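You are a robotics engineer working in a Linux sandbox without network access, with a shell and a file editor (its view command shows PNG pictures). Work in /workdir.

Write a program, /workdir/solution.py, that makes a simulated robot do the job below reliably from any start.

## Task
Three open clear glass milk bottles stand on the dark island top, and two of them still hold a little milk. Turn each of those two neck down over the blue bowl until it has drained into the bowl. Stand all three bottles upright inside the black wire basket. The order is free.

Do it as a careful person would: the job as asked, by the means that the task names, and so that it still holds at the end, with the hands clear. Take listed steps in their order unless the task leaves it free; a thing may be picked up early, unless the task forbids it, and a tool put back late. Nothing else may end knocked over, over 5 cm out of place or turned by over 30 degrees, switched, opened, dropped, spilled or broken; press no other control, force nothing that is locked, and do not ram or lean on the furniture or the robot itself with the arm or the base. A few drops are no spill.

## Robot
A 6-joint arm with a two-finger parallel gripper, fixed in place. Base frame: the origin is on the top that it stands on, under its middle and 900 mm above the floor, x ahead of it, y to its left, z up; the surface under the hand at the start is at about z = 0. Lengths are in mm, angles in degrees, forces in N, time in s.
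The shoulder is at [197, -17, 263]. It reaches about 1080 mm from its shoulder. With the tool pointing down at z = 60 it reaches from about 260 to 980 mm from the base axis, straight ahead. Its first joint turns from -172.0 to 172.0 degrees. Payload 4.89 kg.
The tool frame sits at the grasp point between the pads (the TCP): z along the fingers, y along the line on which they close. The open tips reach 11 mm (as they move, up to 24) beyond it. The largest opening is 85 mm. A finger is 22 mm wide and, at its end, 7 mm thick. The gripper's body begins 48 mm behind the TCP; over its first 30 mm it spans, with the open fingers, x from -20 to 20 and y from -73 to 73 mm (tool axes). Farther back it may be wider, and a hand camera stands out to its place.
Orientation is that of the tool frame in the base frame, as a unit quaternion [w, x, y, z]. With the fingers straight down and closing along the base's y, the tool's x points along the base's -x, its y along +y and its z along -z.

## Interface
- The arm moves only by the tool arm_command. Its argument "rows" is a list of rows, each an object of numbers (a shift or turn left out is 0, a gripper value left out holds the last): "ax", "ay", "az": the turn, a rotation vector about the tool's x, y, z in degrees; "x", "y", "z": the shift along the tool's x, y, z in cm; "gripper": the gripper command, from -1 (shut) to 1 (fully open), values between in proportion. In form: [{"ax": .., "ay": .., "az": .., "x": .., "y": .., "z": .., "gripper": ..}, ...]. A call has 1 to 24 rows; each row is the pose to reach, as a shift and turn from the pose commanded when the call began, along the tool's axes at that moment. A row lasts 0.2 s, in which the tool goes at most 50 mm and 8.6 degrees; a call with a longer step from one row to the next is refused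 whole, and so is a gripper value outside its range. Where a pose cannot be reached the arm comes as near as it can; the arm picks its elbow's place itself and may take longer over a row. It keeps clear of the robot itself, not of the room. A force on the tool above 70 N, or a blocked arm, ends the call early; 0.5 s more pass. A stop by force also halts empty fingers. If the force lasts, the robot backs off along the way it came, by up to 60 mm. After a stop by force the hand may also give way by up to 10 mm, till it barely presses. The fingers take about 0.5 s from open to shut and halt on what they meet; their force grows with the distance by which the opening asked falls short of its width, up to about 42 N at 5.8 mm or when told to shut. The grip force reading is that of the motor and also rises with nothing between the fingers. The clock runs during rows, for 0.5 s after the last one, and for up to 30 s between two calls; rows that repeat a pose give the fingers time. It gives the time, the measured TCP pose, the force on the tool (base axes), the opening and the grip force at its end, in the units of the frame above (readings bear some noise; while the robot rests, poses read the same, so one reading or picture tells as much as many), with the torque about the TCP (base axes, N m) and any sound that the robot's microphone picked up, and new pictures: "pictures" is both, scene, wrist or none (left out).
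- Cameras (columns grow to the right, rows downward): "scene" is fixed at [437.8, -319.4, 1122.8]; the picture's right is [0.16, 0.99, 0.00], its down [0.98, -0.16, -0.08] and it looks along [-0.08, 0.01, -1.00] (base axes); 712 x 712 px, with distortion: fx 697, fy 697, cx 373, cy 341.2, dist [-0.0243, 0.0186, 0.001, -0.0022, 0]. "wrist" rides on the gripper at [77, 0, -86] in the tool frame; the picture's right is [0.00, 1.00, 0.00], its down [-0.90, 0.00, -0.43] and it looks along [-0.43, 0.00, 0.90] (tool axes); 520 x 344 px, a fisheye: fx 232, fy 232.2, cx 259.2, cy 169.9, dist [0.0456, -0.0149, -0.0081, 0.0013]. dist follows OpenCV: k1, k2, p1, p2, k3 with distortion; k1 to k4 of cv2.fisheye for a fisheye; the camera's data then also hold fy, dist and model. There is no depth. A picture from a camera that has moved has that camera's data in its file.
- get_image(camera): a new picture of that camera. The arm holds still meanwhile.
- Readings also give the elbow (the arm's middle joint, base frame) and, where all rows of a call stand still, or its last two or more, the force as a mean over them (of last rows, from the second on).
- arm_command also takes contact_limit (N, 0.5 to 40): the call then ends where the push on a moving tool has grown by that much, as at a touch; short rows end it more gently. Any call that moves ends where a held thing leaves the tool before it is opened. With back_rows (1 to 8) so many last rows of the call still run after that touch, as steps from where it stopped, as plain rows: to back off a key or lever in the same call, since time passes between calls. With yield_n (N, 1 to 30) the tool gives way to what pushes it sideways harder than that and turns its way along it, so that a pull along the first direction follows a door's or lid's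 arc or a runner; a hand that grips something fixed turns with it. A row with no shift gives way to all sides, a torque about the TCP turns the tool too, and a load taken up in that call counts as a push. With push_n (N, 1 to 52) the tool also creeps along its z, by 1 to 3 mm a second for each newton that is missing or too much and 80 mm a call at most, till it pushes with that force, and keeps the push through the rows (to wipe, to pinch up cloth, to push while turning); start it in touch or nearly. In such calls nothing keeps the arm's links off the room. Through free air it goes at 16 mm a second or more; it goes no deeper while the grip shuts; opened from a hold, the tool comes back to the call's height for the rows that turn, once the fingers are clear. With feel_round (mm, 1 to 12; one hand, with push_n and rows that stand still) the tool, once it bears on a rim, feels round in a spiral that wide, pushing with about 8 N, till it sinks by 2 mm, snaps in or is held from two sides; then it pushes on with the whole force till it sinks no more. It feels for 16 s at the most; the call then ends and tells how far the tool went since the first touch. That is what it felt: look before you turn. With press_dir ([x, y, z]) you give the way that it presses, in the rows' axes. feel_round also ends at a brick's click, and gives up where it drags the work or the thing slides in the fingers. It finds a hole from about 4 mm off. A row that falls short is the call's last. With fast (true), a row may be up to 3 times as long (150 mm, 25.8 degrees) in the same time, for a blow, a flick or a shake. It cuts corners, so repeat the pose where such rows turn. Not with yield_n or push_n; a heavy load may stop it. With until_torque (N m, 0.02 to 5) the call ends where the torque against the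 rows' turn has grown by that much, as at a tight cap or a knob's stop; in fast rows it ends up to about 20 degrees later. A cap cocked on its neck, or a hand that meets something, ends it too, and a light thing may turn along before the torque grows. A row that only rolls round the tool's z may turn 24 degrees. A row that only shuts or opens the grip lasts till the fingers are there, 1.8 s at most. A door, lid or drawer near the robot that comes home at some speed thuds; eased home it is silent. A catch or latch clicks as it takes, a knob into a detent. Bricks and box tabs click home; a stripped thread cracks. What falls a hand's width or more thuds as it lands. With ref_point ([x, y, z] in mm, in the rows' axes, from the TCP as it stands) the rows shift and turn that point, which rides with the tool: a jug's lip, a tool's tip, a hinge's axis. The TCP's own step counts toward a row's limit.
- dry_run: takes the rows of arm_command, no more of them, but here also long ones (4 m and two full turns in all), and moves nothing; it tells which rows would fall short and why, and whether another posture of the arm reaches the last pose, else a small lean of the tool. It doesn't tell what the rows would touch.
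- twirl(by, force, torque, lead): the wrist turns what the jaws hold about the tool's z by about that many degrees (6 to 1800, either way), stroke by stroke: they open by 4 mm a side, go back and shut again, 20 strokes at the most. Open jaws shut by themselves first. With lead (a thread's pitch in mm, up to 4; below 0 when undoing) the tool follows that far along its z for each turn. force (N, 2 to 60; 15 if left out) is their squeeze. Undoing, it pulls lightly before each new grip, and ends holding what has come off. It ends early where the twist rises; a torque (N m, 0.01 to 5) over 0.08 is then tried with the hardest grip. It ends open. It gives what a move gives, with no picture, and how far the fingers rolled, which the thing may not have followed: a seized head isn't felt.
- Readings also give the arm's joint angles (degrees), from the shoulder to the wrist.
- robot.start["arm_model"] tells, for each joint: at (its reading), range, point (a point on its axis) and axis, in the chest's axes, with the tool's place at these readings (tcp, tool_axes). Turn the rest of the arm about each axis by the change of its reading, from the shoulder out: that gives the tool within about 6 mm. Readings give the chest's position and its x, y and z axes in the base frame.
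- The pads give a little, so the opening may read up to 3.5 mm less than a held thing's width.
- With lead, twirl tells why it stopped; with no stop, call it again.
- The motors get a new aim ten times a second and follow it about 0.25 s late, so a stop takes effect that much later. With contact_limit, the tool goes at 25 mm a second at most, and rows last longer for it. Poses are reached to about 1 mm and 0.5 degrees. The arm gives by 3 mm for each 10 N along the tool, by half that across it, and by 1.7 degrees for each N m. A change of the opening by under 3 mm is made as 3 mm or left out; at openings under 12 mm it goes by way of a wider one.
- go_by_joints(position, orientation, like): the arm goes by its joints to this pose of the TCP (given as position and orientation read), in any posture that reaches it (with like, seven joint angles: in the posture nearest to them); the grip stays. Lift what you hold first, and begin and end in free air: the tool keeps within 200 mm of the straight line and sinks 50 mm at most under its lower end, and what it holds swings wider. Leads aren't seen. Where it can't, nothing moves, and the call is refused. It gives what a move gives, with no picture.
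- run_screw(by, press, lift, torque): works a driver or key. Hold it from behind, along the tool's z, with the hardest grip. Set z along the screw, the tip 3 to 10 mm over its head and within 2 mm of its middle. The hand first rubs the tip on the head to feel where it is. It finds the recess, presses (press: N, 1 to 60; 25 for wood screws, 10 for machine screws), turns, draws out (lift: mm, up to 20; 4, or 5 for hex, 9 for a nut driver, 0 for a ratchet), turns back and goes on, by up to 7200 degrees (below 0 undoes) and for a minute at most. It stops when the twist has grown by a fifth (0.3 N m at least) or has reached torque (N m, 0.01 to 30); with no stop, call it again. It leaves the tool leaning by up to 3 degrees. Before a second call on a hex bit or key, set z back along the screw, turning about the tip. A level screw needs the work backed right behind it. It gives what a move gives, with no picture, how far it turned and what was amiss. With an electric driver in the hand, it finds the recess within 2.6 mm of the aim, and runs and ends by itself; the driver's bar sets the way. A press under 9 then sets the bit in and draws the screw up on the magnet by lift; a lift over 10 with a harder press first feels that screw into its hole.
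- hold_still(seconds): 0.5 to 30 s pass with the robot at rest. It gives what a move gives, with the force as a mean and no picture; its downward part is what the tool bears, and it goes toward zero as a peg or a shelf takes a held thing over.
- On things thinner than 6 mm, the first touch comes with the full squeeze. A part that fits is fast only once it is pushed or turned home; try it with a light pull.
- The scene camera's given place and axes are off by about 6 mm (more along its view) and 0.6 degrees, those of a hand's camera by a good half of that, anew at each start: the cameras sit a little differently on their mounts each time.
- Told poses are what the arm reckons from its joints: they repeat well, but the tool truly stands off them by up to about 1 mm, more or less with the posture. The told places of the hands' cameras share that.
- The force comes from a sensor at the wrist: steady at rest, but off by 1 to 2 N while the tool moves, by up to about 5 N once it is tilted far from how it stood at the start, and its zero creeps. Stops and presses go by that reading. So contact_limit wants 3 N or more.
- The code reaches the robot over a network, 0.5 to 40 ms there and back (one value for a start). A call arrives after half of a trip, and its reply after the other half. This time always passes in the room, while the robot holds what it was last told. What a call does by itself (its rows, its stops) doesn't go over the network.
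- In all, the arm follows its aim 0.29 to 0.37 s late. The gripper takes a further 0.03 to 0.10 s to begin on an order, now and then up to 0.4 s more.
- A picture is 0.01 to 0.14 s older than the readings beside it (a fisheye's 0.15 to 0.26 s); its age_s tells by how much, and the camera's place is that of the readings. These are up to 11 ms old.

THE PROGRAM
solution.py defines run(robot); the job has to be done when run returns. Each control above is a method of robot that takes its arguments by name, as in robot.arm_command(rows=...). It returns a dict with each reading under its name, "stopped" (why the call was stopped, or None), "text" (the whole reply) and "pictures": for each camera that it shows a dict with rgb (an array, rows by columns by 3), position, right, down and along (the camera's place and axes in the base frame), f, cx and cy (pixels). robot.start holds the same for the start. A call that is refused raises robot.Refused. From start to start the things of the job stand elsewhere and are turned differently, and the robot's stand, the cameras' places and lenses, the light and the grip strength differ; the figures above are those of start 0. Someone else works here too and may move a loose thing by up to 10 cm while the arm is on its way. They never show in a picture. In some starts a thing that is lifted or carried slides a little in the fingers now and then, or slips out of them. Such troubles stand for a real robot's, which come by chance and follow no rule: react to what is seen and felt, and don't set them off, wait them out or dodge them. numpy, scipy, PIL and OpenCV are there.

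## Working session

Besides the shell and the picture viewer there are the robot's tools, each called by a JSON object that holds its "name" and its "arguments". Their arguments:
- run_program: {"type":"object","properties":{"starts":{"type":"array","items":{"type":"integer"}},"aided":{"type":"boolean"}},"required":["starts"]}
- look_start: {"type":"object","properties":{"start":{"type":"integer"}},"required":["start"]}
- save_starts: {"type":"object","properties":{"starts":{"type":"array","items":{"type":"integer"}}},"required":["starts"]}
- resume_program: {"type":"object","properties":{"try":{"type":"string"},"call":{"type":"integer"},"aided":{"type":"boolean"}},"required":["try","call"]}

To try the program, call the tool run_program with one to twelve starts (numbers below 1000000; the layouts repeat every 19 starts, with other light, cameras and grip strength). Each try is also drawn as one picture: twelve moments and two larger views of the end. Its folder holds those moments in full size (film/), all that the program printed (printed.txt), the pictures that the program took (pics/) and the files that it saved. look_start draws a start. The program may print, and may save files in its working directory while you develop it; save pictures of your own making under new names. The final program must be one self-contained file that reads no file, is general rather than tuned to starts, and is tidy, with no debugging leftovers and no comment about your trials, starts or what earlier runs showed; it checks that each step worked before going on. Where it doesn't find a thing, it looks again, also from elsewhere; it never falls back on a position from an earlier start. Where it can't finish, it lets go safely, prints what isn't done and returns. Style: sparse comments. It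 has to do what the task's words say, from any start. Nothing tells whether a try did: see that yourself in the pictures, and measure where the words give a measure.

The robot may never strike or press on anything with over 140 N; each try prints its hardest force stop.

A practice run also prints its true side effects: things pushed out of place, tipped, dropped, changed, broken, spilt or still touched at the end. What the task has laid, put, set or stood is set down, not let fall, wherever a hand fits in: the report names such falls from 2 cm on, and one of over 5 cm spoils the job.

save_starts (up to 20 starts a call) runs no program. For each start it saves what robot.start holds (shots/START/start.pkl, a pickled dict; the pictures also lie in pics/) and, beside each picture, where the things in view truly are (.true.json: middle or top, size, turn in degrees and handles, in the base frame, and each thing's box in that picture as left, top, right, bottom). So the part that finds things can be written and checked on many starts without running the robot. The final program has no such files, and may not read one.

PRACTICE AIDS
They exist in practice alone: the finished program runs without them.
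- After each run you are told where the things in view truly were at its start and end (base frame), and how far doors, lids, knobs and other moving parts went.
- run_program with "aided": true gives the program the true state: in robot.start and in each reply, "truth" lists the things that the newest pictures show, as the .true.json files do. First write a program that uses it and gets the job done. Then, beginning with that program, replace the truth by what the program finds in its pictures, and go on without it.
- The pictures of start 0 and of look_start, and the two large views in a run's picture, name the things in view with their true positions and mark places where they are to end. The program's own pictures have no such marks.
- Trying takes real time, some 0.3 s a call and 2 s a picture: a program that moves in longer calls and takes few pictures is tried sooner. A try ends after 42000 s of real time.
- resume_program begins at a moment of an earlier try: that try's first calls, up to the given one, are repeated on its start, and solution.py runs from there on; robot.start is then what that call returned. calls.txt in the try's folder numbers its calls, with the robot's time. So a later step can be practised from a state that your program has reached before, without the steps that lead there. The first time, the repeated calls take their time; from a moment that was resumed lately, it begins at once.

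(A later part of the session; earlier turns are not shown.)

```bash
cd /workdir/dev; cat p*_*.py | head -520
```

```text
"""Drain two glass milk bottles into the blue bowl and stand all three in the wire basket.

Glass and black wire hardly show on the dark granite, so each wrist picture is
laid over the scene camera's picture of the top: the granite cancels, and the
outlines of what stands on it remain. A bottle is poured by its body, where its
weight can't twist it, then set down and taken to the basket by its neck.
Lengths are in mm and angles in degrees, in the base frame.
"""
import copy
import itertools
from types import SimpleNamespace

import cv2
import numpy as np
from scipy.interpolate import PchipInterpolator
from scipy.ndimage import distance_transform_edt, map_coordinates
from scipy.optimize import least_squares
from scipy.spatial.transform import Rotation, Slerp

# Things
BOTTLE_Z, BOTTLE_R = np.array([(0, 34), (25, 34.5), (60, 36.2), (110, 37), (160, 21.8), (190, 21.8)], float).T
PROFILE = PchipInterpolator((2, 8, 25, 60, 105, 120, 140, 160, 190),
                            (33.4, 33.8, 35, 37.2, 37.4, 34.9, 29.3, 22.3, 21.8))  # the radius of its visible outline
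BOTTLE_H, LYING_Z = 190.0, 35.0  # its height, and that of its axis when it lies
BOWL_R, BOWL_H = 72.0, 59.0
BASKET_RINGS = np.linspace((114, 81.3, 2), (170, 122, 73), 5)  # half axes and height, from floor to rim
BASKET_FLOOR, BASKET_H = 5.0, 106.0

# Robot
AXIS = np.array([60.0, 0.0, 263.0])
UPPER, FORE, SIDE, WRIST, TOOL = 425.0, 392.0, 134.0, 100.0, 242.1
Q_MIN = np.array([-96, -50, 16, -58, 11, -171])
Q_MAX = np.array([118, 100, 152, 262, 166, 171])
TOOL_DOWN = np.diag([-1.0, 1.0, -1.0])
TOOL_LEVEL = np.array([[0, 0, 1], [0, -1, 0], [1, 0, 0]], float)
CAMERA_AT = np.array([77.0, 0.0, -86.0])
STAND = np.array([(60, 0, z, 85) for z in (120, 180, 240)] + [(-94, -156, z, 40) for z in range(120, 1100, 50)], float)

# Handling
HOVER_Z, TRAVEL_Z, LIFT = 235.0, 340.0, 232.0
CLUTTER_H, TALLEST = 125.0, 280.0
SLOTS = np.array([(-60, -20), (60, -20), (0, 39)], float)


class Trouble(Exception):
    """A step did not go as planned."""


class Slipped(Trouble):
    """The fingers have lost their bottle."""


# ---------------------------------------------------------------- kinematics

def rot(axis, degrees):
    a = np.radians(np.asarray(degrees, float))
    i, j = (axis + 1) % 3, (axis + 2) % 3
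    R = np.zeros(a.shape + (3, 3))
    R[..., axis, axis] = 1
    R[..., i, i] = R[..., j, j] = np.cos(a)
    R[..., j, i] = np.sin(a)
    R[..., i, j] = -np.sin(a)
    return R


def unit(degrees):
    a = np.radians(degrees)
    return np.stack([np.cos(a), np.sin(a)], -1)


def bearing(xy):
    return np.degrees(np.arctan2(xy[1] - AXIS[1], xy[0] - AXIS[0]))


def tool_axes(heading, pitch, roll=0.0):
    """Fingers toward heading, pitch below level; at roll 0 the camera is on top."""
    return rot(2, heading) @ rot(1, pitch) @ TOOL_LEVEL @ rot(2, roll)


def arm_points(q):
    """Shoulder, elbow, first wrist joint and wrist centre, and the arm's sideways axis."""
    turn = rot(2, q[..., 0])
    out, side, up = turn[..., 0], turn[..., 1], turn[..., 2]
    a, b = np.radians(q[..., 1:2]), np.radians(q[..., 1:2] + q[..., 2:3])
    c = b - np.radians(q[..., 3:4])
    elbow = AXIS + UPPER * (np.sin(a) * out + np.cos(a) * up)
    wrist = elbow + FORE * (np.sin(b) * out + np.cos(b) * up)
    centre = wrist + SIDE * side + WRIST * (np.cos(c) * out - np.sin(c) * up)
    return AXIS + 0 * side, elbow, wrist, centre, side


def forward(q):
    R = (rot(2, q[..., 0]) @ rot(1, q[..., 1] + q[..., 2] - q[..., 3])
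         @ rot(0, 90 - q[..., 4]) @ TOOL_DOWN @ rot(2, q[..., 5]))
    return arm_points(q)[3] + TOOL * R[..., 2], R


def inverse(p, R):
    """Joint angles in the elbow-up posture; NaN where out of reach."""
    c = p - TOOL * R[..., 2] - AXIS
    r = np.hypot(c[..., 0], c[..., 1])
    with np.errstate(invalid="ignore"):
        q1 = np.arctan2(c[..., 1], c[..., 0]) - np.arcsin(SIDE / r)
        M = rot(2, -np.degrees(q1)) @ R @ TOOL_DOWN
        lean = np.arctan2(M[..., 0, 2], M[..., 2, 2])
        u = np.sqrt(r * r - SIDE ** 2) - WRIST * np.cos(lean)
        v = c[..., 2] + WRIST * np.sin(lean)
        q3 = np.arccos((u * u + v * v - UPPER ** 2 - FORE ** 2) / (2 * UPPER * FORE))
        q2 = np.arctan2(u, v) - np.arctan2(FORE * np.sin(q3), UPPER + FORE * np.cos(q3))
        q5 = np.arccos(np.clip(-M[..., 1, 2], -1, 1))
    q6 = -np.arctan2(M[..., 1, 0], M[..., 1, 1])
    return np.degrees(np.stack([q1, q2, q3, q2 + q3 - lean, q5, q6], -1))


def in_range(q):
    return ((q > Q_MIN) & (q < Q_MAX)).all(-1)


def arm_balls(q):
    """Balls (x, y, z, radius) around the arm's links, shoulder first."""
    shoulder, elbow, wrist, centre, side = arm_points(q)
    bend = wrist + SIDE * side
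    links = [(shoulder, shoulder + 165 * side, 66, 4),
             (shoulder + 138 * side, elbow + 138 * side, 56, 10),
             (elbow + 165 * side, elbow - 15 * side, 66, 5),
             (elbow + 7 * side, wrist + 7 * side, 46, 11),
             (wrist - 12 * side, bend, 50, 5),
             (bend - 0.15 * (centre - bend), centre + 0.12 * (centre - bend), 50, 4)]
    return np.stack([np.concatenate([a + (b - a) * t, np.full(a.shape[:-1] + (1,), r)], -1)
                     for a, b, r, n in links for t in np.linspace(0, 1, n)], -2)


def hand_balls(opening):
    """Balls around the hand, in the tool frame: five for the wrist, two for the camera, then the rest."""
    half = opening / 2
    balls = [(0, 0, z, 41) for z in (-115, -145, -175, -205)]
    balls += [(0, 0, -242, 52), (80, 0, -96, 22), (55, 0, -108, 16), (-40, 0, -90, 20), (-40, 0, -110, 20)]
    for s in (-1, 1):
        balls += [(0, s * (half + 6), z, 12) for z in (10, -5, -20)]
        balls += [(0, s * (half + 15), -35, 16), (0, s * (38 + half / 2), -60, 18),
                  (0, s * 55, -82, 20), (0, s * 20, -72, 25)]
    return np.array(balls, float)


OPEN_HAND = hand_balls(85)


class Grip:
    """A hold on an upright bottle: height, slope of the fingers, how short of the middle, width, room to slide."""

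    def __init__(self, z, pitch, short, width, play):
        self.z, self.pitch, self.short, self.width, self.play = z, pitch, short, width, play
        self.ahead, _, self.up = tool_axes(0, pitch)
        z, r = np.array([(22, 41), (50, 39), (80, 39), (108, 39), (135, 32), (158, 25), (178, 25)], float).T
        self.balls = np.vstack([hand_balls(width), np.c_[self.on_axis(z), r]])

    def at(self, xy, z, heading):
        return np.r_[xy - self.short * unit(heading), z, heading, self.pitch, 0]

    def peek(self, xy, z, heading):
        """A pose near the way down from which the camera sees the bottle a little from the side."""
        camera = CAMERA_AT @ self.ahead - self.short
        return self.at(xy + (np.copysign(95, camera) - camera) * unit(heading), z, heading)

    def on_axis(self, z):
        """Points of the held bottle's axis, in the tool frame."""
        return self.short * self.ahead + np.multiply.outer(z - self.z, self.up)


NECK, BODY = Grip(186, 75, 2, 43, 28), Grip(87, 26, 4, 71, 45)
LYING_GRIPS = [BODY] + [Grip(BODY.z, pitch, BODY.short, BODY.width, BODY.play) for pitch in (17, 8, 0)]


def placed(balls, p, R):
    centres = p[..., None, :] + balls[:, :3] @ np.swapaxes(R, -1, -2)
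    return np.concatenate([centres, np.broadcast_to(balls[:, 3:], centres.shape[:-1] + (1,))], -1)


# -------------------------------------------------------------------- cameras

RES, FULL = 1.5, 10000  # the maps' cell size, and the whole number that stands for 1 in them
AREA = (0, 1080, -960, 720)


def blur(image, sigma):
    return cv2.GaussianBlur(image, (0, 0), sigma)


def disc(radius):
    return cv2.getStructuringElement(cv2.MORPH_ELLIPSE, (2 * radius + 1,) * 2)


def grid(x0, x1, y0, y1, step):
    return np.stack(np.meshgrid(np.arange(x0, x1, step), np.arange(y0, y1, step), indexing="ij"), -1).astype(float)


def square(xy, reach, step):
    return grid(xy[0] - reach, xy[0] + reach + step / 2, xy[1] - reach, xy[1] + reach + step / 2, step)


def piecewise(function, xy):
    """Apply a function to many places, a few thousand at a time to spare memory."""
    flat = xy.reshape(-1, 2)
    return np.concatenate([function(flat[i:i + 4000]) for i in range(0, len(flat), 4000)]).reshape(xy.shape[:-1])


def lookup(image, rows, columns):
    """Bilinear lookup at arrays of any shape; zero outside."""
    shape, n = rows.shape, rows.size
    maps = [np.resize(a.astype(np.float32), (n // 1024 + 1, 1024)) for a in (columns, rows)]
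    found = cv2.remap(image, *maps, cv2.INTER_LINEAR)
    return found.reshape((-1,) + image.shape[2:])[:n].reshape(shape + image.shape[2:])


class View:
    """A picture, its camera's pose and the pixels that the robot does not hide."""

    # A finger's outline in the wrist picture, in pixels from its middle column and its top
    OPEN = np.c_[(78, 78, 95, 0, 0, 260, 260, 160, 115), (198, 260, 305, 310, 350, 350, 270, 250, 198)]
    NARROW = np.c_[(43, 49, 46, 0, 0, 260, 260, 95, 66), (194, 245, 320, 320, 350, 350, 290, 240, 194)]

    def __init__(self, picture, q, grip=None):
        self.lens = {k: picture[k] for k in ("f", "fy", "cx", "cy", "dist", "model")}
        axes = np.stack([picture["right"], picture["down"], picture["along"]], 1)
        self.told = np.array(picture["position"], float), Rotation.from_matrix(axes).as_matrix()
        self.C, self.R = self.told
        self.rgb = picture["rgb"].astype(np.float32)
        h, w = self.rgb.shape[:2]
        mask = np.zeros((h, w), np.uint8)
        mask[3:-3, 3:-3] = 1
        if picture["model"] == "fisheye":
            v, u = np.mgrid[:h, :w]
            mask[np.hypot(u - picture["cx"], v - picture["cy"]) > 250] = 0
            finger = self.OPEN + (self.NARROW - self.OPEN) * ((85 - grip.width) / 42 if grip else 0)
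            for s in (-1, 1):
                cv2.fillPoly(mask, [(finger * [s, 1] + [w // 2, 0]).astype(np.int32)], 0)
        else:
            hand = grip.balls if grip else OPEN_HAND
            for ball in np.vstack([arm_balls(q), placed(hand, *forward(q))]):
                depth = (ball[:3] - self.C) @ self.R[:, 2]
                u, v = self.project(ball[:3])
                if depth > ball[3] and max(abs(u), abs(v)) < 1e4:
                    cv2.circle(mask, (int(u), int(v)), int(1.1 * picture["f"] * (ball[3] + 16) / depth), 0, -1)
        self.mask = mask.astype(np.float32)
        bright = self.rgb.max(-1)[mask > 0]
        self.level = np.median(bright[bright < np.percentile(bright, 10) + 100])

    def correct(self, x):
        """Shift (mm) and turn (degrees) the told pose along the camera's own axes."""
        C, R = self.told
        self.C, self.R = C + R @ x[:3], R @ Rotation.from_rotvec(x[3:], degrees=True).as_matrix()

    def project(self, points):
        x, y, z = np.moveaxis(np.float32(points - self.C) @ np.float32(self.R), -1, 0)
        k = [float(k) for k in self.lens["dist"]]
        if self.lens["model"] == "fisheye":
            r = np.hypot(x, y) + 1e-9
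            t = np.arctan2(r, z)
            s = t * np.polyval(np.float32([k[3], k[2], k[1], k[0], 1]), t * t) / r
            u, v = x * s, y * s
        else:
            x, y = x / z, y / z
            r2 = x * x + y * y
            s = np.polyval(np.float32([k[4], k[1], k[0], 1]), r2)
            u = x * s + 2 * k[2] * x * y + k[3] * (r2 + 2 * x * x)
            v = y * s + k[2] * (r2 + 2 * y * y) + 2 * k[3] * x * y
        return self.lens["f"] * u + self.lens["cx"], self.lens["fy"] * v + self.lens["cy"]

    def colours(self, xy, z=0.0):
        """Colours at a 2D array of level points, and where they are valid."""
        u, v = np.float32(self.project(np.dstack([xy, np.zeros_like(xy[..., 0]) + z])))
        steep = np.linalg.norm(xy - self.C[:2], axis=-1) < 1.75 * (self.C[2] - z)
        valid = (cv2.remap(self.mask, u, v, cv2.INTER_LINEAR) > 0.99) & steep
        return cv2.remap(self.rgb, u, v, cv2.INTER_CUBIC, borderMode=cv2.BORDER_REPLICATE).clip(0), valid

    def rays(self, xy):
        return (np.c_[xy, np.zeros(len(xy))] - self.C) @ self.R

    def ground(self, rays):
        d = rays @ self.R.T
        return self.C[:2] - d[:, :2] * self.C[2] / d[:, 2:]

    def behind(self, xy, z):
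        """The point of the top that lies behind a point at height z."""
        return self.C[:2] + (xy - self.C[:2]) * (self.C[2] / (self.C[2] - z))

    def at(self, image, xy):
        return lookup(image, *((xy[..., k] - self.origin[k]) / RES for k in (0, 1))) / np.float32(FULL)

    def compare(self, scene):
        """Subtract the scene camera's picture of the top and map the edges, wires and bare spots that remain."""
        xy = square(self.C, 560, 16)
        shared = np.vstack([xy[self.colours(xy)[1] & scene.colours(xy)[1]], self.C[:2]])
        self.origin, end = shared.min(0) - 24, shared.max(0) + 24
        xy = np.float32(grid(self.origin[0], end[0], self.origin[1], end[1], RES))
        seen, valid = self.colours(xy)
        known, known_valid = scene.colours(xy)
        valid = cv2.erode((valid & known_valid).astype(np.uint8), disc(3)) > 0
        dark = valid & (known.max(-1) < 150) & (seen.max(-1) < 170)
        self.edges, self.wires = np.zeros((2,) + seen.shape, np.int16)
        self.bare = np.zeros(valid.shape, np.int16)
        if dark.sum() < 2000:
            return
        seen = blur(seen, 0.7)
        self.level = np.median(seen[dark].max(-1))
        far = np.float32(((xy - self.C[:2]) ** 2).sum(-1, keepdims=True) / self.C[2] ** 2)
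        expected = imitate(seen, known, far, dark)
        rest = seen - expected

        gx, gy = cv2.Sobel(rest, -1, 0, 1), cv2.Sobel(rest, -1, 1, 0)
        xx, yy, xy = (gx * gx).sum(-1), (gy * gy).sum(-1), (gx * gy).sum(-1)
        total = xx + yy + 8 * np.percentile((xx + yy)[dark], 40)
        self.edges[valid] = FULL * (np.stack([xx - yy, 2 * xy, total], -1) / total[..., None])[valid]

        red = blur(rest[..., 0], 0.8)
        xx, yy, xy = cv2.Sobel(red, -1, 0, 2), cv2.Sobel(red, -1, 2, 0), cv2.Sobel(red, -1, 1, 1)
        size = np.hypot(xx - yy, 2 * xy)
        black = blur(seen.max(-1), 1.5) < 1.3 * self.level
        weight = (xx + yy > 0) * black / (size + 3 * np.percentile(size[dark], 40))
        self.wires[valid] = FULL * np.stack([(xx - yy) * weight, 2 * xy * weight, np.ones_like(weight)], -1)[valid]

        a, b = (blur(image[..., 1], 0.8) - blur(image[..., 1], 3) for image in (expected, seen))
        aa, bb, ab = (blur(product, 3.5) for product in (a * a, b * b, a * b))
        alike = ab > 0.72 * np.sqrt(aa * bb + 1e-6) + 0.02 * np.median(aa[dark])
        near = blur(np.abs(rest).max(-1) / (blur(expected.max(-1), 3) + self.level), 1.5) < 0.2
        self.bare[cv2.erode((valid & alike & near).astype(np.uint8), disc(2)) > 0] = FULL


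def imitate(seen, known, far, where):
    """The known picture with the colours and the sharpness of the seen one."""
    fine, middle, coarse = (blur(known, s) for s in (0.9, 1.8, 3.2))
    detail = np.stack([(fine - middle)[..., 1], (middle - coarse)[..., 1], middle[..., 1]], -1)
    terms = np.concatenate([middle, np.ones_like(far), far, detail[..., :2], far * detail], -1)
    some = np.flatnonzero(where)[::7]
    a, b = terms.reshape(where.size, -1)[some], seen.reshape(-1, 3)[some]
    use = np.ones(len(a), bool)
    for _ in range(5):
        fit = np.linalg.lstsq(a[use], b[use], rcond=None)[0]
        miss = np.abs(b - a @ fit).max(-1)
        use = miss < 1.5 * np.median(miss)
    return terms @ np.float32(fit)


def speckles(view, xy):
    rgb, valid = view.colours(xy)
    grey = rgb @ np.float32([0.5, 0.4, 0.1])
    return blur(grey, 1.0) - blur(grey, 3.5), valid


def match_granite(scene, view, reach, half=16):
    """Rays of both cameras to the same patches of granite."""
    step = 2.0
    xy = square(view.C, 560, step)
    (a, a_valid), (b, b_valid) = speckles(scene, xy), speckles(view, xy)
    whole = cv2.erode((a_valid & b_valid).astype(np.uint8), np.ones((2 * half + 1,) * 2))
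    n = int(reach / step)
    pairs = []
    for i, j in itertools.product(range(half + n, len(a) - half - n - 1, 18), repeat=2):
        patch = b[i - half:i + half + 1, j - half:j + half + 1]
        if not whole[i, j] or patch.std() > 12:
            continue
        around = a[i - half - n:i + half + n + 1, j - half - n:j + half + n + 1]
        c = cv2.matchTemplate(around, patch, cv2.TM_CCOEFF_NORMED)
        _, top, _, (v, u) = cv2.minMaxLoc(c)
        if top < 0.65 or min(u, v) == 0 or max(u, v) == 2 * n:
            continue
        below, above = np.array([c[u - 1, v], c[u, v - 1]]), np.array([c[u + 1, v], c[u, v + 1]])
        bend = 2 * top - below - above
        if bend.min() > 0.06:
            pairs.append((xy[i, j] + step * (np.array([u, v]) - n + (above - below) / (2 * bend)), xy[i, j]))
    pairs = np.array(pairs).reshape(-1, 2, 2)
    return scene.rays(pairs[:, 0]), view.rays(pairs[:, 1])


SCENE_SLACK = np.array([8, 8, 12, 0.8, 0.8, 0.8])
MOUNT_SLACK = np.array([4, 4, 4, 0.5, 0.5, 0.5])
POSE_SLACK = np.array([0.6, 0.6, 0.6, 0.08, 0.08, 0.08])


def calibrate(scene, views):
    """Correct both cameras so that all views agree on the granite; returns the wrist mount's error."""
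    slack = np.r_[SCENE_SLACK, MOUNT_SLACK, np.tile(POSE_SLACK, len(views))]
    x = np.zeros(len(slack))

    def misfit(x, matches):
        scene.correct(x[:6])
        for view, own in zip(views, x[12:].reshape(-1, 6)):
            view.correct(x[6:12] + own)
        gaps = [(scene.ground(a) - view.ground(b)).ravel() for view, (a, b) in zip(views, matches)]
        return np.concatenate(gaps + [x / slack])

    for reach in (44, 8):
        matches = [match_granite(scene, view, reach) for view in views]
        x = least_squares(misfit, x, args=(matches,), loss="soft_l1", x_scale=slack, max_nfev=20).x
        misfit(x, matches)
    return x[6:12]


def register(scene, view, mount):
    """Bring one more wrist view into line with the calibrated scene camera."""
    view.correct(mount)
    a, b = match_granite(scene, view, 12)

    def misfit(x):
        view.correct(mount + x)
        return np.r_[(scene.ground(a) - view.ground(b)).ravel(), x / (2 * POSE_SLACK)]

    misfit(least_squares(misfit, np.zeros(6), loss="soft_l1", x_scale=POSE_SLACK, max_nfev=15).x)


def merge(scene, newer):
    """Take over what a newer scene picture shows."""
    both = (scene.mask * newer.mask > 0) & (scene.rgb.max(-1) < 150)
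    gain = np.median(scene.rgb[both] + 5, 0) / np.median(newer.rgb[both] + 5, 0) if both.sum() > 1000 else 1
    share = np.where(scene.mask > 0, blur(cv2.erode(newer.mask, disc(10)), 4) * newer.mask, newer.mask)[..., None]
    scene.rgb = ((1 - share) * scene.rgb + share * gain * newer.rgb).astype(np.float32)
    scene.mask = np.maximum(scene.mask, newer.mask)


def forget(scene, xy):
    """Drop the part of the scene picture where a bottle has stood."""
    foot = np.c_[xy + 46 * unit(np.arange(0, 360, 20)), np.full(18, 8)]
    cv2.fillPoly(scene.mask, [np.int32(np.stack(scene.project(foot), 1))], 0)


# -------------------------------------------------------------------- finding

def points(c):
    return np.stack([c.real, c.imag], -1)


def across(field, normal):
    """How well a field of doubled directions agrees with the normals."""
    doubled = normal * normal
    return field[..., 0] * doubled.real + field[..., 1] * doubled.imag


def climb(score, start, steps):
    """Best point on ever finer grids; steps holds (reach, step) pairs."""
    for reach, step in steps:
        axes = [a + np.arange(-r, r + s / 2, s) for a, r, s in np.broadcast(start, reach, step)]
        tried = np.stack(np.meshgrid(*axes), -1).reshape(-1, len(axes))
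        values = score(tried)
        start = tried[values.argmax()]
    return start, values.max()


def summits(values, xy, count, apart):
    values = values.copy()
    for _ in range(count):
        top = xy[np.unravel_index(values.argmax(), values.shape)]
        values[np.linalg.norm((xy - top)[..., :2], axis=-1) < apart] = -np.inf
        yield top


def bottle_outline(C, xy):
    """A bottle's outline as cast on the top from C: points, normals, scale and weights."""
    p = (xy[:, :1] - C[0] + 1j * (xy[:, 1:] - C[1])).astype(np.complex64)
    away = p / (np.abs(p) + 1e-3)
    z = np.repeat(np.arange(24, 186, 8), 2)
    r, above = (np.interp(z + dz, BOTTLE_Z, BOTTLE_R) for dz in (0, 1))
    cos = np.clip(-np.float32(r + (above - r) * (C[2] - z)) / (np.abs(p) + 1e-3), -1, 1)
    sin = np.sqrt(1 - cos * cos)
    weight = np.minimum(1, sin * np.abs(p) / np.float32(0.7 * (C[2] - z))) * (np.abs(cos) < 0.95)
    mouth = np.exp(1j * np.radians(np.arange(0, 360, 22.5))).astype(np.complex64)
    normal = away * np.hstack([cos + 1j * sin * np.resize(np.float32([1, -1]), len(z)), mouth + 0 * p])
    scale = np.float32(C[2] / (C[2] - np.r_[z, np.full(len(mouth), BOTTLE_H - 2)]))
    cast = (p + np.float32(np.r_[r, 20.7 - 0.9 * mouth.real]) * normal) * scale + complex(*C[:2])
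    return cast, normal, scale, np.pad(weight, ((0, 0), (0, len(mouth))), constant_values=1)


def bottle_score(views, xy):
    """Edges on a bottle's outline, less the edges just outside it."""
    total, count = np.zeros((2,) + xy.shape[:-1])
    for view in views:
        near = np.linalg.norm(xy - view.C[:2], axis=-1) < 560
        if near.any():
            cast, normal, scale, weight = bottle_outline(view.C, xy[near])
            on, off = (view.at(view.edges, points(cast + gap * scale * normal)) for gap in (0, 4.5))
            weight *= on[..., 2] * off[..., 2]
            off[:, -16:] = 0
            total[near] += (across(on - off, normal) * weight).sum(-1)
            count[near] += weight.sum(-1)
    return total / (count + 100)


def silhouette(C, xy):
    """Evenly spaced points on the outline of a bottle's body as cast on the top from C, and their normals."""
    z = np.arange(2, 126, 0.5)
    p = xy[:, :1] - C[0] + 1j * (xy[:, 1:] - C[1])
    r, scale = PROFILE(z), C[2] / (C[2] - z)
    turn = np.arccos(np.clip(-(r + PROFILE(z, 1) * (C[2] - z)) / (np.abs(p) + 1e-3), -1, 1))
    tangent = np.sin(turn) > 1e-6
    steps = np.abs(np.diff((np.abs(p) + r * np.exp(1j * turn)) * scale)) * (tangent[:, 1:] | tangent[:, :-1])
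    length = np.cumsum(np.pad(steps, ((0, 0), (1, 0))) + 1e-6, 1)
    row = np.arange(len(xy))[:, None]
    r, turn, scale = (np.interp(row + np.arange(0.005, 1, 0.01), (row + length / length[:, -1:]).ravel(), a.ravel())
                      for a in np.broadcast_arrays(r, turn, scale))
    normal = np.exp(1j * (np.angle(p) + turn * np.resize([1, -1], 100)))
    return (p + r * normal) * scale + complex(*C[:2]), normal


def lying_silhouette(C, poses):
    """The same all round a bottle that lies with its middle at (x, y) and its neck toward a heading."""
    side, arc = np.arange(5, 186, 6), np.linspace(0.8, -0.8, 9)
    s = np.r_[side, np.full(5, BOTTLE_H - 1), side[::-1], np.full(9, 1)]
    share = np.r_[np.ones(len(side)), arc[::2], -np.ones(len(side)), -arc]
    r, slope = PROFILE(s), PROFILE(s, 1)
    place, ahead = poses[:, :1] + 1j * poses[:, 1:2], np.exp(1j * np.radians(poses[:, 2:]))
    eye = (complex(*C[:2]) - place) / ahead + BODY.z
    radial = eye.imag + 1j * (C[2] - LYING_Z)
    turn = np.arccos(np.clip((r + slope * (eye.real - s)) / np.abs(radial), -1, 1))
    facing = (eye.real - s) * (s - BODY.z) > 0
    out = np.exp(1j * (np.angle(radial) + np.where(facing, np.pi - share * (np.pi - turn), share * turn)))
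    cast = (eye + (s + 1j * r * out.real - eye) * C[2] / (C[2] - LYING_Z - r * out.imag) - BODY.z) * ahead
    along = np.gradient(cast, axis=1)
    return place + cast, -1j * along / np.abs(along)


def body_score(views, xy, outline=silhouette):
```

```bash
cd /workdir/dev; cat p*_*.py | sed -n 520,960p
```

```text
def body_score(views, xy, outline=silhouette):
    """Edges on the outline of a bottle's body, and none just outside it."""
    total = count = 0
    for view in views:
        cast, normal = outline(view.C, xy)
        on, off = (view.at(view.edges, points(cast + gap * normal)) for gap in (0, 4))
        weight = on[..., 2] * off[..., 2]
        contrast = across(on, normal) + np.hypot(on[..., 0], on[..., 1]) - 2 * np.hypot(off[..., 0], off[..., 1])
        total, count = total + (contrast * weight).sum(-1), count + weight.sum(-1)
    return total / (count + 10 * len(views))


def patch(views, xy, z, reach):
    """The colours that the views show around a point, as a multiple of the brightness of the granite nearby."""
    seen = [np.zeros((1, 3))]
    for view in views:
        (rgb, valid), (top, top_valid) = view.colours(square(xy, reach, reach / 3), z), view.colours(square(xy, 130, 6))
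        if top_valid.any():
            seen.append(rgb[valid] / (np.percentile(top[top_valid].max(-1), 30) + 1))
    return np.concatenate(seen)


def holds_milk(views, xy):
    return np.percentile(patch(views, xy, 9, 16).min(-1), 35) > 1.7


def opacity(views, xy):
    return max(np.percentile(patch(views, xy, 90, 14).max(-1), 25) - 1.6, 0)


class Bottle:
    def __init__(self, xy, milk, score):
        self.xy, self.milk, self.score = xy, bool(milk), score
        self.handled = self.sought = self.lying = False
        self.heading = self.pours = self.regrips = self.falls = 0


def softened(views):
    return [SimpleNamespace(C=view.C, at=view.at, edges=blur(view.edges, 1)) for view in views]


def find_bottles(views, xy, count):
    """Likely bottles on a grid of places, best first; no more than two of them hold milk."""
    soft = softened(views)
    coarse = piecewise(lambda c: bottle_score(soft, c), xy)
    fits = [climb(lambda c: bottle_score(views, c), start, [(4.5, 1.5), (1, 0.5)])
            for start in summits(coarse, xy, count, 28)]
    places, scores = map(np.array, zip(*fits))
    scores += 0.3 * body_score(views, places) + 0.15 * round_score(views, places, MILK, 3)[0]
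    scores -= [0.1 * opacity(views, xy) for xy in places]
    found = []
    for xy, score in sorted(zip(places, scores), key=lambda fit: -fit[1]):
        milk = holds_milk(views, xy)
        if milk and (score < 0.2 or sum(other.milk for other in found) == 2):
            continue
        if all(np.linalg.norm(xy - other.xy) > 70 for other in found):
            found.append(Bottle(xy, milk, score))
    return found


def find_lying(views, xy):
    """The likeliest pose of a lying bottle on a grid of places, and its score."""
    soft, headings = softened(views), np.arange(0, 360, 5)
    coarse = np.stack([piecewise(lambda c: body_score(soft, np.c_[c, np.full(len(c), heading)], lying_silhouette), xy)
                       for heading in headings], -1)
    starts = summits(coarse.max(-1), np.dstack([xy, headings[coarse.argmax(-1)]]), 16, 15)
    return max((climb(lambda c: body_score(views, c, lying_silhouette), start, [((12, 12, 6), 1.5), (1, 0.5)])
                for start in starts), key=lambda fit: fit[1])


def bluer(a, b):
    a, b = (np.clip(((c[..., 2] - c[..., 0]) / (c[..., 2] + c[..., 0] + 20) - 0.04) / 0.14, 0, 1) for c in (a, b))
    return a - b


def whiter(a, b):
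    return np.clip(np.log2((a.min(-1) + 10) / (b.min(-1) + 10)), -1, 1)


BOWL, MILK = (bluer, BOWL_R - 2, BOWL_H - 1), (whiter, 35, 16)


def round_score(views, xy, kind, width):
    """A round thing's colour just inside its edge and none just outside, and how much of the edge is in view."""
    contrast, radius, z = kind
    ring = unit(np.arange(0, 360, 7.5))
    total = count = 0
    for view in views:
        (a, a_valid), (b, b_valid) = (view.colours(xy[:, None] + (radius + d) * ring, z) for d in (-width, width))
        total, count = total + (contrast(a, b) * (a_valid & b_valid)).sum(-1), count + (a_valid & b_valid).sum(-1)
    return total / (count + 12), count / len(ring)


def find_round(views, xy, kind):
    start = next(summits(piecewise(lambda c: round_score(views, c, kind, 9)[0], xy), xy, 1, 0))
    xy, _ = climb(lambda c: round_score(views, c, kind, 3)[0], start, [(12, 2), (2, 0.5)])
    return xy, round_score(views, xy[None], kind, 6)[0][0]


def moved_to(views, xy, kind, least):
    """Where a round thing is now, if it has plainly left xy."""
    (before,), (seen,) = round_score(views, xy[None], kind, 6)
    now, score = find_round(views, square(xy, 120, 8), kind)
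    return now if seen > 0.25 and score > max(least, 1.5 * before) else xy


def bottle_near(view, xy):
    """The best place for a bottle near xy in one close view, its score, and whether milk shows there."""
    steps = [(36, 1.5), (1, 0.5)]
    found, score = climb(lambda c: round_score([view], c, MILK, 2)[0], xy, steps)
    if score > 0.5:
        return found, score, True
    return *climb(lambda c: body_score([view], c), xy, steps), False


def mouth_score(view, centres):
    """A light ring where a bottle's mouth would be."""
    ring = unit(np.arange(0, 360, 4))
    rgb, valid = zip(*(view.colours(centres[:, None, :2] + r * ring, centres[:, 2:]) for r in (18.7, 20.5, 22.3)))
    inside, on, outside = np.log(np.array(rgb)[..., 2] + 10)
    valid = np.all(valid, 0)
    return (np.clip((2 * on - inside - outside) / 0.3, -1, 1) * valid).sum(-1) / (valid.sum(-1) + 10)


def slide(views, grip, foot):
    """How far a held bottle has slid down from foot; the views' darkest values show it without its background."""
    view = copy.copy(views[-1])
    view.rgb = np.min([view.rgb for view in views], 0)

    def score(c):
        if grip is BODY:
            return round_score([view], c[:, :2], (whiter, 35, c[:, 2:] + 14), 1.2)[0]
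        return mouth_score(view, c + (0, 0, BOTTLE_H - 1)) - (c - foot) ** 2 @ (0.008, 0.008, 0.0001)

    span = (12, 12, 26) if grip is BODY else (3.5, 3.5, 16)
    return foot[2] - climb(score, foot - (0, 0, span[2] - 4), [(span, np.divide(span, (6, 6, 13))), (1, 0.5)])[0][2]


def ring_points(pose, ring, count=90):
    """Points on and beside one of the basket's rings, for poses (x, y, yaw), and their signed normals."""
    t = np.linspace(0, 2 * np.pi, count, endpoint=False)
    a, b, _ = ring
    turn = np.exp(1j * np.radians(pose[..., 2:]))
    normal = b * np.cos(t) + 1j * a * np.sin(t)
    normal = turn * normal / np.abs(normal)
    on = turn * (a * np.cos(t) + 1j * b * np.sin(t))
    beside = on + 6 * np.resize([1, -1], count) * normal
    return pose[..., None, :2] + points(np.concatenate([on, beside], -1)), np.concatenate([normal, 1j * normal], -1)


def basket_score(views, pose, sectors=1):
    """Dark lines along the basket's rings and none between them, in each of some sectors."""
    total = count = 0
    for ring in BASKET_RINGS:
        xy, normal = ring_points(pose, ring)
        for view in views:
            found = view.at(view.wires, view.behind(xy, ring[2]))
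            total, count = total + across(found, normal), count + found[..., 2]
    total, count = (a.reshape(pose.shape[:-1] + (2, sectors, -1)).sum((-3, -1)) for a in (total, count))
    return 2 * total / (count + 200 / sectors)


def basket_fits(views, xy, count):
    """The likeliest poses of the basket on a 3 mm grid of places, with their scores."""
    yaws = np.arange(0, 180, 4)
    match = np.zeros(xy.shape[:2] + yaws.shape, np.float32)
    for ring in BASKET_RINGS:
        field = sum(view.at(blur(view.wires, 0.8), view.behind(xy, ring[2])) for view in views)
        field = field[..., :2] / (field[..., 2:] + 1)
        for i, yaw in enumerate(yaws):
            on, normal = ring_points(np.array([0, 0, yaw]), ring, 720)
            kernel = np.zeros((123, 123, 2), np.float32)
            np.add.at(kernel, tuple(np.round(on / 3).astype(int).T + 61), points(normal * normal))
            for k in (0, 1):
                match[..., i] += cv2.filter2D(field[..., k], -1, kernel[..., k], borderType=cv2.BORDER_CONSTANT)
    poses = np.dstack([xy, yaws[match.argmax(-1)]])
    return [climb(lambda c: basket_score(views, c), pose, [(3, 1.5), (1, 0.5)])
            for pose in summits(match.max(-1), poses, count, 12)]


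def find_basket(views):
    """The pose whose rings show best all the way round, and how well."""
    return max(((pose, np.sort(basket_score(views, pose, 18))[:12].mean())
                for pose, _ in basket_fits(views, grid(*AREA, 3), 14)), key=lambda fit: fit[1])


def check_basket(views, pose):
    here = climb(lambda c: basket_score(views, c), pose, [(3, 1.5)])[1]
    elsewhere = max(score for now, score in basket_fits(views, square(pose, 310, 3), 5)
                    if np.linalg.norm((now - pose)[:2]) > 8)
    if here < 0.04 or elsewhere > 1.75 * here:
        raise Trouble("the basket is not where it was")


# --------------------------------------------------------------------- motion

def pose(c):
    """TCP position and axes for (x, y, z, heading, pitch, roll)."""
    c = np.asarray(c, float)
    return c[..., :3], tool_axes(c[..., 3], c[..., 4], c[..., 5])


def between(stops, count=40):
    stops = np.asarray(stops, float)
    return np.concatenate([np.linspace(a, b, count, endpoint=False) for a, b in zip(stops, stops[1:])] + [stops[-1:]])


class Arm:
    def __init__(self, robot):
        self.robot, self.opening = robot, 1.0
        self.read(robot.start)
        self.aim = self.p, self.R

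    def read(self, reply):
        self.reply = reply
        self.p = np.array(reply["position"], float)
        self.R = Rotation.from_quat(np.roll(reply["orientation"], -1)).as_matrix()
        self.q = np.delete(np.array(reply["joint angles"], float), 2)
        self.width = reply["gripper_width"]

    def send(self, ps, Rs, **options):
        p0, R0 = self.aim
        shifts, turns = (ps - p0) @ R0 / 10, Rotation.from_matrix(R0.T @ Rs).as_rotvec(degrees=True)
        rows = [dict(zip(("x", "y", "z", "ax", "ay", "az", "gripper"), map(float, (*s, *t, self.opening))))
                for s, t in zip(shifts, turns)]
        try:
            self.read(self.robot.arm_command(rows=rows, **options))
        except self.robot.Refused as refusal:
            return f"refused: {refusal}"
        stopped = self.reply["stopped"] or ("out of reach" if "out of reach" in self.reply["text"] else None)
        self.aim = (self.p, self.R) if stopped else (ps[-1], Rs[-1])
        return stopped

    def follow(self, ps, Rs, step=42, turn=7, **options):
        """Run along a dense path at up to step (mm) and turn (degrees) a row; returns why it stopped, if it did."""
        ps, Rs = np.concatenate([self.aim[0][None], ps]), np.concatenate([self.aim[1][None], Rs])
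        turns = Rotation.from_matrix(Rs)
        joints = np.nan_to_num(np.abs(np.diff(inverse(ps, Rs), axis=0))).max(1)
        rows = np.max([np.linalg.norm(np.diff(ps, axis=0), axis=1) / step, np.minimum(joints, 40) / 9,
                       np.degrees((turns[:-1].inv() * turns[1:]).magnitude()) / turn], 0)
        rows = np.r_[0, np.cumsum(rows + 1e-6)]
        ease = np.minimum(np.arange(np.ceil(rows[-1]) + 2) + 1, 3)
        ease = np.cumsum(np.minimum(ease, ease[::-1]))
        at = np.minimum(ease / ease[-1] * rows[-1], rows[-1])
        ps, Rs = np.stack([np.interp(at, rows, a) for a in ps.T], 1), Slerp(rows, turns)(at).as_matrix()
        for part in np.array_split(np.arange(len(at)), -(-len(at) // 24)):
            stopped = self.send(ps[part], Rs[part], **options)
            if stopped:
                return stopped

    def stay(self, rows=1, **options):
        self.send(np.tile(self.aim[0], (rows, 1)), np.tile(self.aim[1], (rows, 1, 1)), **options)
        self.aim = self.p, self.R

    def set_opening(self, width):
        self.opening = float(np.clip(width / 42.5 - 1, -1, 1))
        self.stay()


# ------------------------------------------------------------------- planning

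def beyond(sideways, above):
    """Distance from an upright solid, given the distances from its side and its top."""
    return np.where((sideways > 0) & (above > 0), np.hypot(sideways, above), np.maximum(sideways, above))


def covered(bottles):
    """The places that bottles take up; a lying one counts as three in a row."""
    return [bottle.xy + d * unit(bottle.heading) for bottle in bottles for d in ((-50, 10, 70) if bottle.lying else (0,))]


class Room:
    """Where the things stand, and the space that the pictures show to be free."""

    CELL = 8

    def __init__(self, scene, views, bottles, bowl, basket):
        self.bottles, self.bowl, self.basket = bottles, bowl, basket
        xy, levels = grid(*AREA, self.CELL), np.arange(self.CELL / 2, 400, self.CELL)
        free = np.stack([sum(view.at(view.bare, eye.behind(xy, z)) for view in views for eye in (view, scene))
                         for z in levels[levels < TALLEST + 20]], -1) > 0.9
        low = np.count_nonzero(levels < CLUTTER_H)
        sure = np.where(free[..., :low], 0, levels[:low] + self.CELL / 2).max(-1)
        maybe = sure + (sure >= CLUTTER_H) * self.CELL * np.cumprod(~free[..., low:], -1).sum(-1)
        off = np.min([np.linalg.norm(xy - bowl, axis=-1) - BOWL_R, self.off_basket(xy)]
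                     + [np.linalg.norm(xy - place, axis=-1) - 40 for place in covered(bottles)], 0)

        def clutter(height):
            height = np.float32(height * (off > 12))
            return np.where(off < 45, cv2.morphologyEx(height, cv2.MORPH_OPEN, disc(2)), height)

        def clearance(height):
            cells = distance_transform_edt(levels > clutter(height)[..., None])
            return np.float32(np.minimum(self.CELL * (cells - 0.5), levels))

        self.sure, self.maybe = clearance(sure), clearance(maybe)
        dark = blur(scene.colours(xy)[0].max(-1), 1) < 1.6 * scene.level
        self.granite = self.CELL * distance_transform_edt((clutter(sure) < 20) & (dark | (off < 20)))

    def in_basket_frame(self, xy):
        return (xy - self.basket[:2]) @ rot(2, self.basket[2])[:2, :2]

    def off_basket(self, xy):
        return (np.linalg.norm(self.in_basket_frame(xy) / (195, 125), axis=-1) - 1) * 125

    def in_basket(self, xy):
        return self.off_basket(xy) < -40

    def waiting(self):
        return [bottle for bottle in self.bottles if bottle.milk or not self.in_basket(bottle.xy)]

    def move_basket(self, now):
        """Take a new pose for the basket; the bottles in it go along."""
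        now = np.r_[now[:2], self.basket[2] + (now[2] - self.basket[2] + 90) % 180 - 90]
        for bottle in self.bottles:
            if self.in_basket(bottle.xy):
                bottle.xy = now[:2] + rot(2, now[2])[:2, :2] @ self.in_basket_frame(bottle.xy)
        self.basket = now

    def others(self, bottle):
        return covered(other for other in self.bottles if other is not bottle)

    def distance(self, field, balls):
        cells = (balls[..., :3] - (AREA[0], AREA[2], self.CELL / 2)) / self.CELL
        found = map_coordinates(field, np.moveaxis(cells, -1, 0), order=1, mode="nearest")
        return found + np.maximum(balls[..., 2] - 400, 0) - balls[..., 3]

    def gap(self, balls, others):
        """The least distance of the balls from anything, with bottles standing at others."""
        xy, z = balls[..., :2], balls[..., 2]
        gaps = [beyond(np.linalg.norm(xy - self.bowl, axis=-1) - BOWL_R, z - BOWL_H),
                beyond(self.off_basket(xy), z - BASKET_H)]
        for other in others:
            sideways = np.linalg.norm(xy - other, axis=-1) - np.interp(z - 8, BOTTLE_Z, BOTTLE_R)
            gaps.append(beyond(sideways, z - BOTTLE_H - 3))
        return np.minimum(np.min(gaps, 0) - balls[..., 3], self.distance(self.sure, balls)).min(-1)


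def apart(a, b):
    return (np.linalg.norm(a[:, :, None, :3] - b[:, None, :, :3], axis=-1) - a[:, :, None, 3] - b[:, None, :, 3]).min()


def heading_of(R):
    return np.degrees(np.arctan2(R[..., 1, 2], R[..., 0, 2]))


def path_cost(path, hand, room=None, others=()):
    """How bad a dense path of poses is; infinite where the arm can't follow it freely."""
    q = inverse(*path)
    if not in_range(q).all() or np.abs(np.diff(q, axis=0)).max(initial=0) > 40:
        return np.inf
    # Beyond this heading a level hand would have to swing through the forearm.
    if room and (((heading_of(path[1]) - q[:, 0]) % 360 > 250) & (path[1][:, 2, 2] > -0.7)).any():
        return np.inf
    arm, hand = arm_balls(q), placed(hand, *path)
    outer = np.concatenate([arm[:, 19:], hand], 1)
    own = min(apart(hand, arm[:, :19]), apart(hand[:, 7:], arm[:, 19:35]), apart(hand[:, 5:7], arm[:, 19:35]) + 16,
              apart(outer, STAND[None]), apart(arm[:, 6:19], STAND[None, 3:]), apart(arm[:, 30:], arm[:, :12]))
    if room:
        gap, unseen = room.gap(outer, others).min(), np.maximum(10 - room.distance(room.maybe, outer), 0).sum(-1).max()
    else:
        gap, unseen = (outer[..., 2] - outer[..., 3]).min() - TALLEST, 0
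    strain = np.maximum(20 - np.minimum(q - Q_MIN, Q_MAX - q), 0).max(0).sum() + 2 * max(35 - own, 0)
    return 2 * max(25 - gap, 0) + 0.08 * unseen + 0.5 * strain if gap > 4 and own > 23 else np.inf


def best_of(options):
    return min(options, key=lambda option: option[0], default=(np.inf, None))


def cheapest(options, what):
    cost, choice = best_of(options)
    if not np.isfinite(cost):
        raise Trouble(f"there is no free way {what}")
    return choice


def reach(room, grip, xy, others):
    """The cost and the best heading for taking or leaving a bottle at xy from above."""
    def way(heading):
        return pose([grip.peek(xy, z, heading) for z in (TRAVEL_Z, HOVER_Z)]
                    + [grip.at(xy, z, heading) for z in np.linspace(grip.z, grip.z + LIFT, 9)])

    return best_of((path_cost(way(heading), OPEN_HAND, room, others) + 0.03 * abs(turn - 150), heading)
                   for turn in range(16, 348, 8) for heading in [bearing(xy) + turn])


def free_spot(room, grip, near, others):
    """A place on bare granite where both grips fit, and the heading for leaving a bottle there."""
    xy = np.vstack([near, square(near, 400, 16).reshape(-1, 2)])
    clear = np.minimum(lookup(np.float32(room.granite), *((xy - AREA[::2]) / room.CELL).T),
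                       room.gap(np.c_[xy, np.full(len(xy), 58), np.zeros(len(xy))][:, None], others))
    merit = np.where(clear > 48, -np.linalg.norm(xy - near, axis=1), -np.inf)
    options = []
    for spot in summits(merit, xy, 24, 50):
        fits = {kind: reach(room, kind, spot, others) for kind in {NECK, BODY, grip}}
        cost = sum(fit[0] for fit in fits.values())
        options.append((cost + 0.03 * np.linalg.norm(spot - near), (spot, fits[grip][1])))
        if options[-1][0] < 20:
            break
    return cheapest(options, "to set the bottle down")


def next_slot(room, others):
    """The place in the basket to fill next and the heading for it, so that the rest can still be filled."""
    inside = [xy for xy in others if room.in_basket(xy)]
    floor = ring_points(room.basket, BASKET_RINGS[0])[0][:90]

    def spare(xy, around):
        wall = np.linalg.norm(xy[:, None] - floor, axis=-1).min(1) - 35
        return np.min([wall] + [np.linalg.norm(xy - other, axis=1) - 77 for other in around], 0)

    options = []
    for side in (1, -1):
        slots = list(room.basket[:2] + SLOTS * side @ rot(2, room.basket[2])[:2, :2].T)
        for xy in inside:
            slots.pop(np.linalg.norm(slots - xy, axis=1).argmin())
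        *later, farthest = sorted(slots, key=lambda xy: np.linalg.norm(xy - AXIS[:2]))
        xy, room_left = climb(lambda c: spare(c, inside + later), farthest, [(10, 1)])
        cost, heading = reach(room, NECK, xy, others)
        cost += sum(min(reach(room, NECK, slot, others + [xy])[0], 300) for slot in later)
        if room_left > -3:
            options.append((cost - 10 * room_left, (xy, heading)))
    return cheapest(options, "into the basket")


TILTS = np.arange(0, 146, 5.0)
ASLANT, BRINK, MIDFLOW, DRAINED = np.searchsorted(TILTS, (30, 80, 95, 115))


def pours(room, others):
    """Costs and paths for rolling the held bottle neck down with its mouth low over the bowl."""
    hand, heights = BODY.balls, np.arange(92, 360, 4.0)
    options = []
    for turn, side, slope in itertools.product(range(20, 280, 10), (1, -1), (12, 22, 31)):
        pitch = np.interp(TILTS, (0, 60, 115, 145), (BODY.pitch, slope, slope, 6))
        (c0, s0), (c1, s1) = unit(BODY.pitch), unit(pitch).T
        roll = side * np.degrees(np.arccos(np.clip((unit(TILTS)[:, 0] - s0 * s1) / (c0 * c1), -1, 1)))
        c = np.stack(np.broadcast_arrays(0, 0, 0, bearing(room.bowl) + turn, pitch, roll), 1)
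        R = pose(c)[1]
        c[:, :2] = room.bowl - 10 * (R @ BODY.up)[MIDFLOW, :2] - (R @ BODY.on_axis(BOTTLE_H))[:, :2]
```

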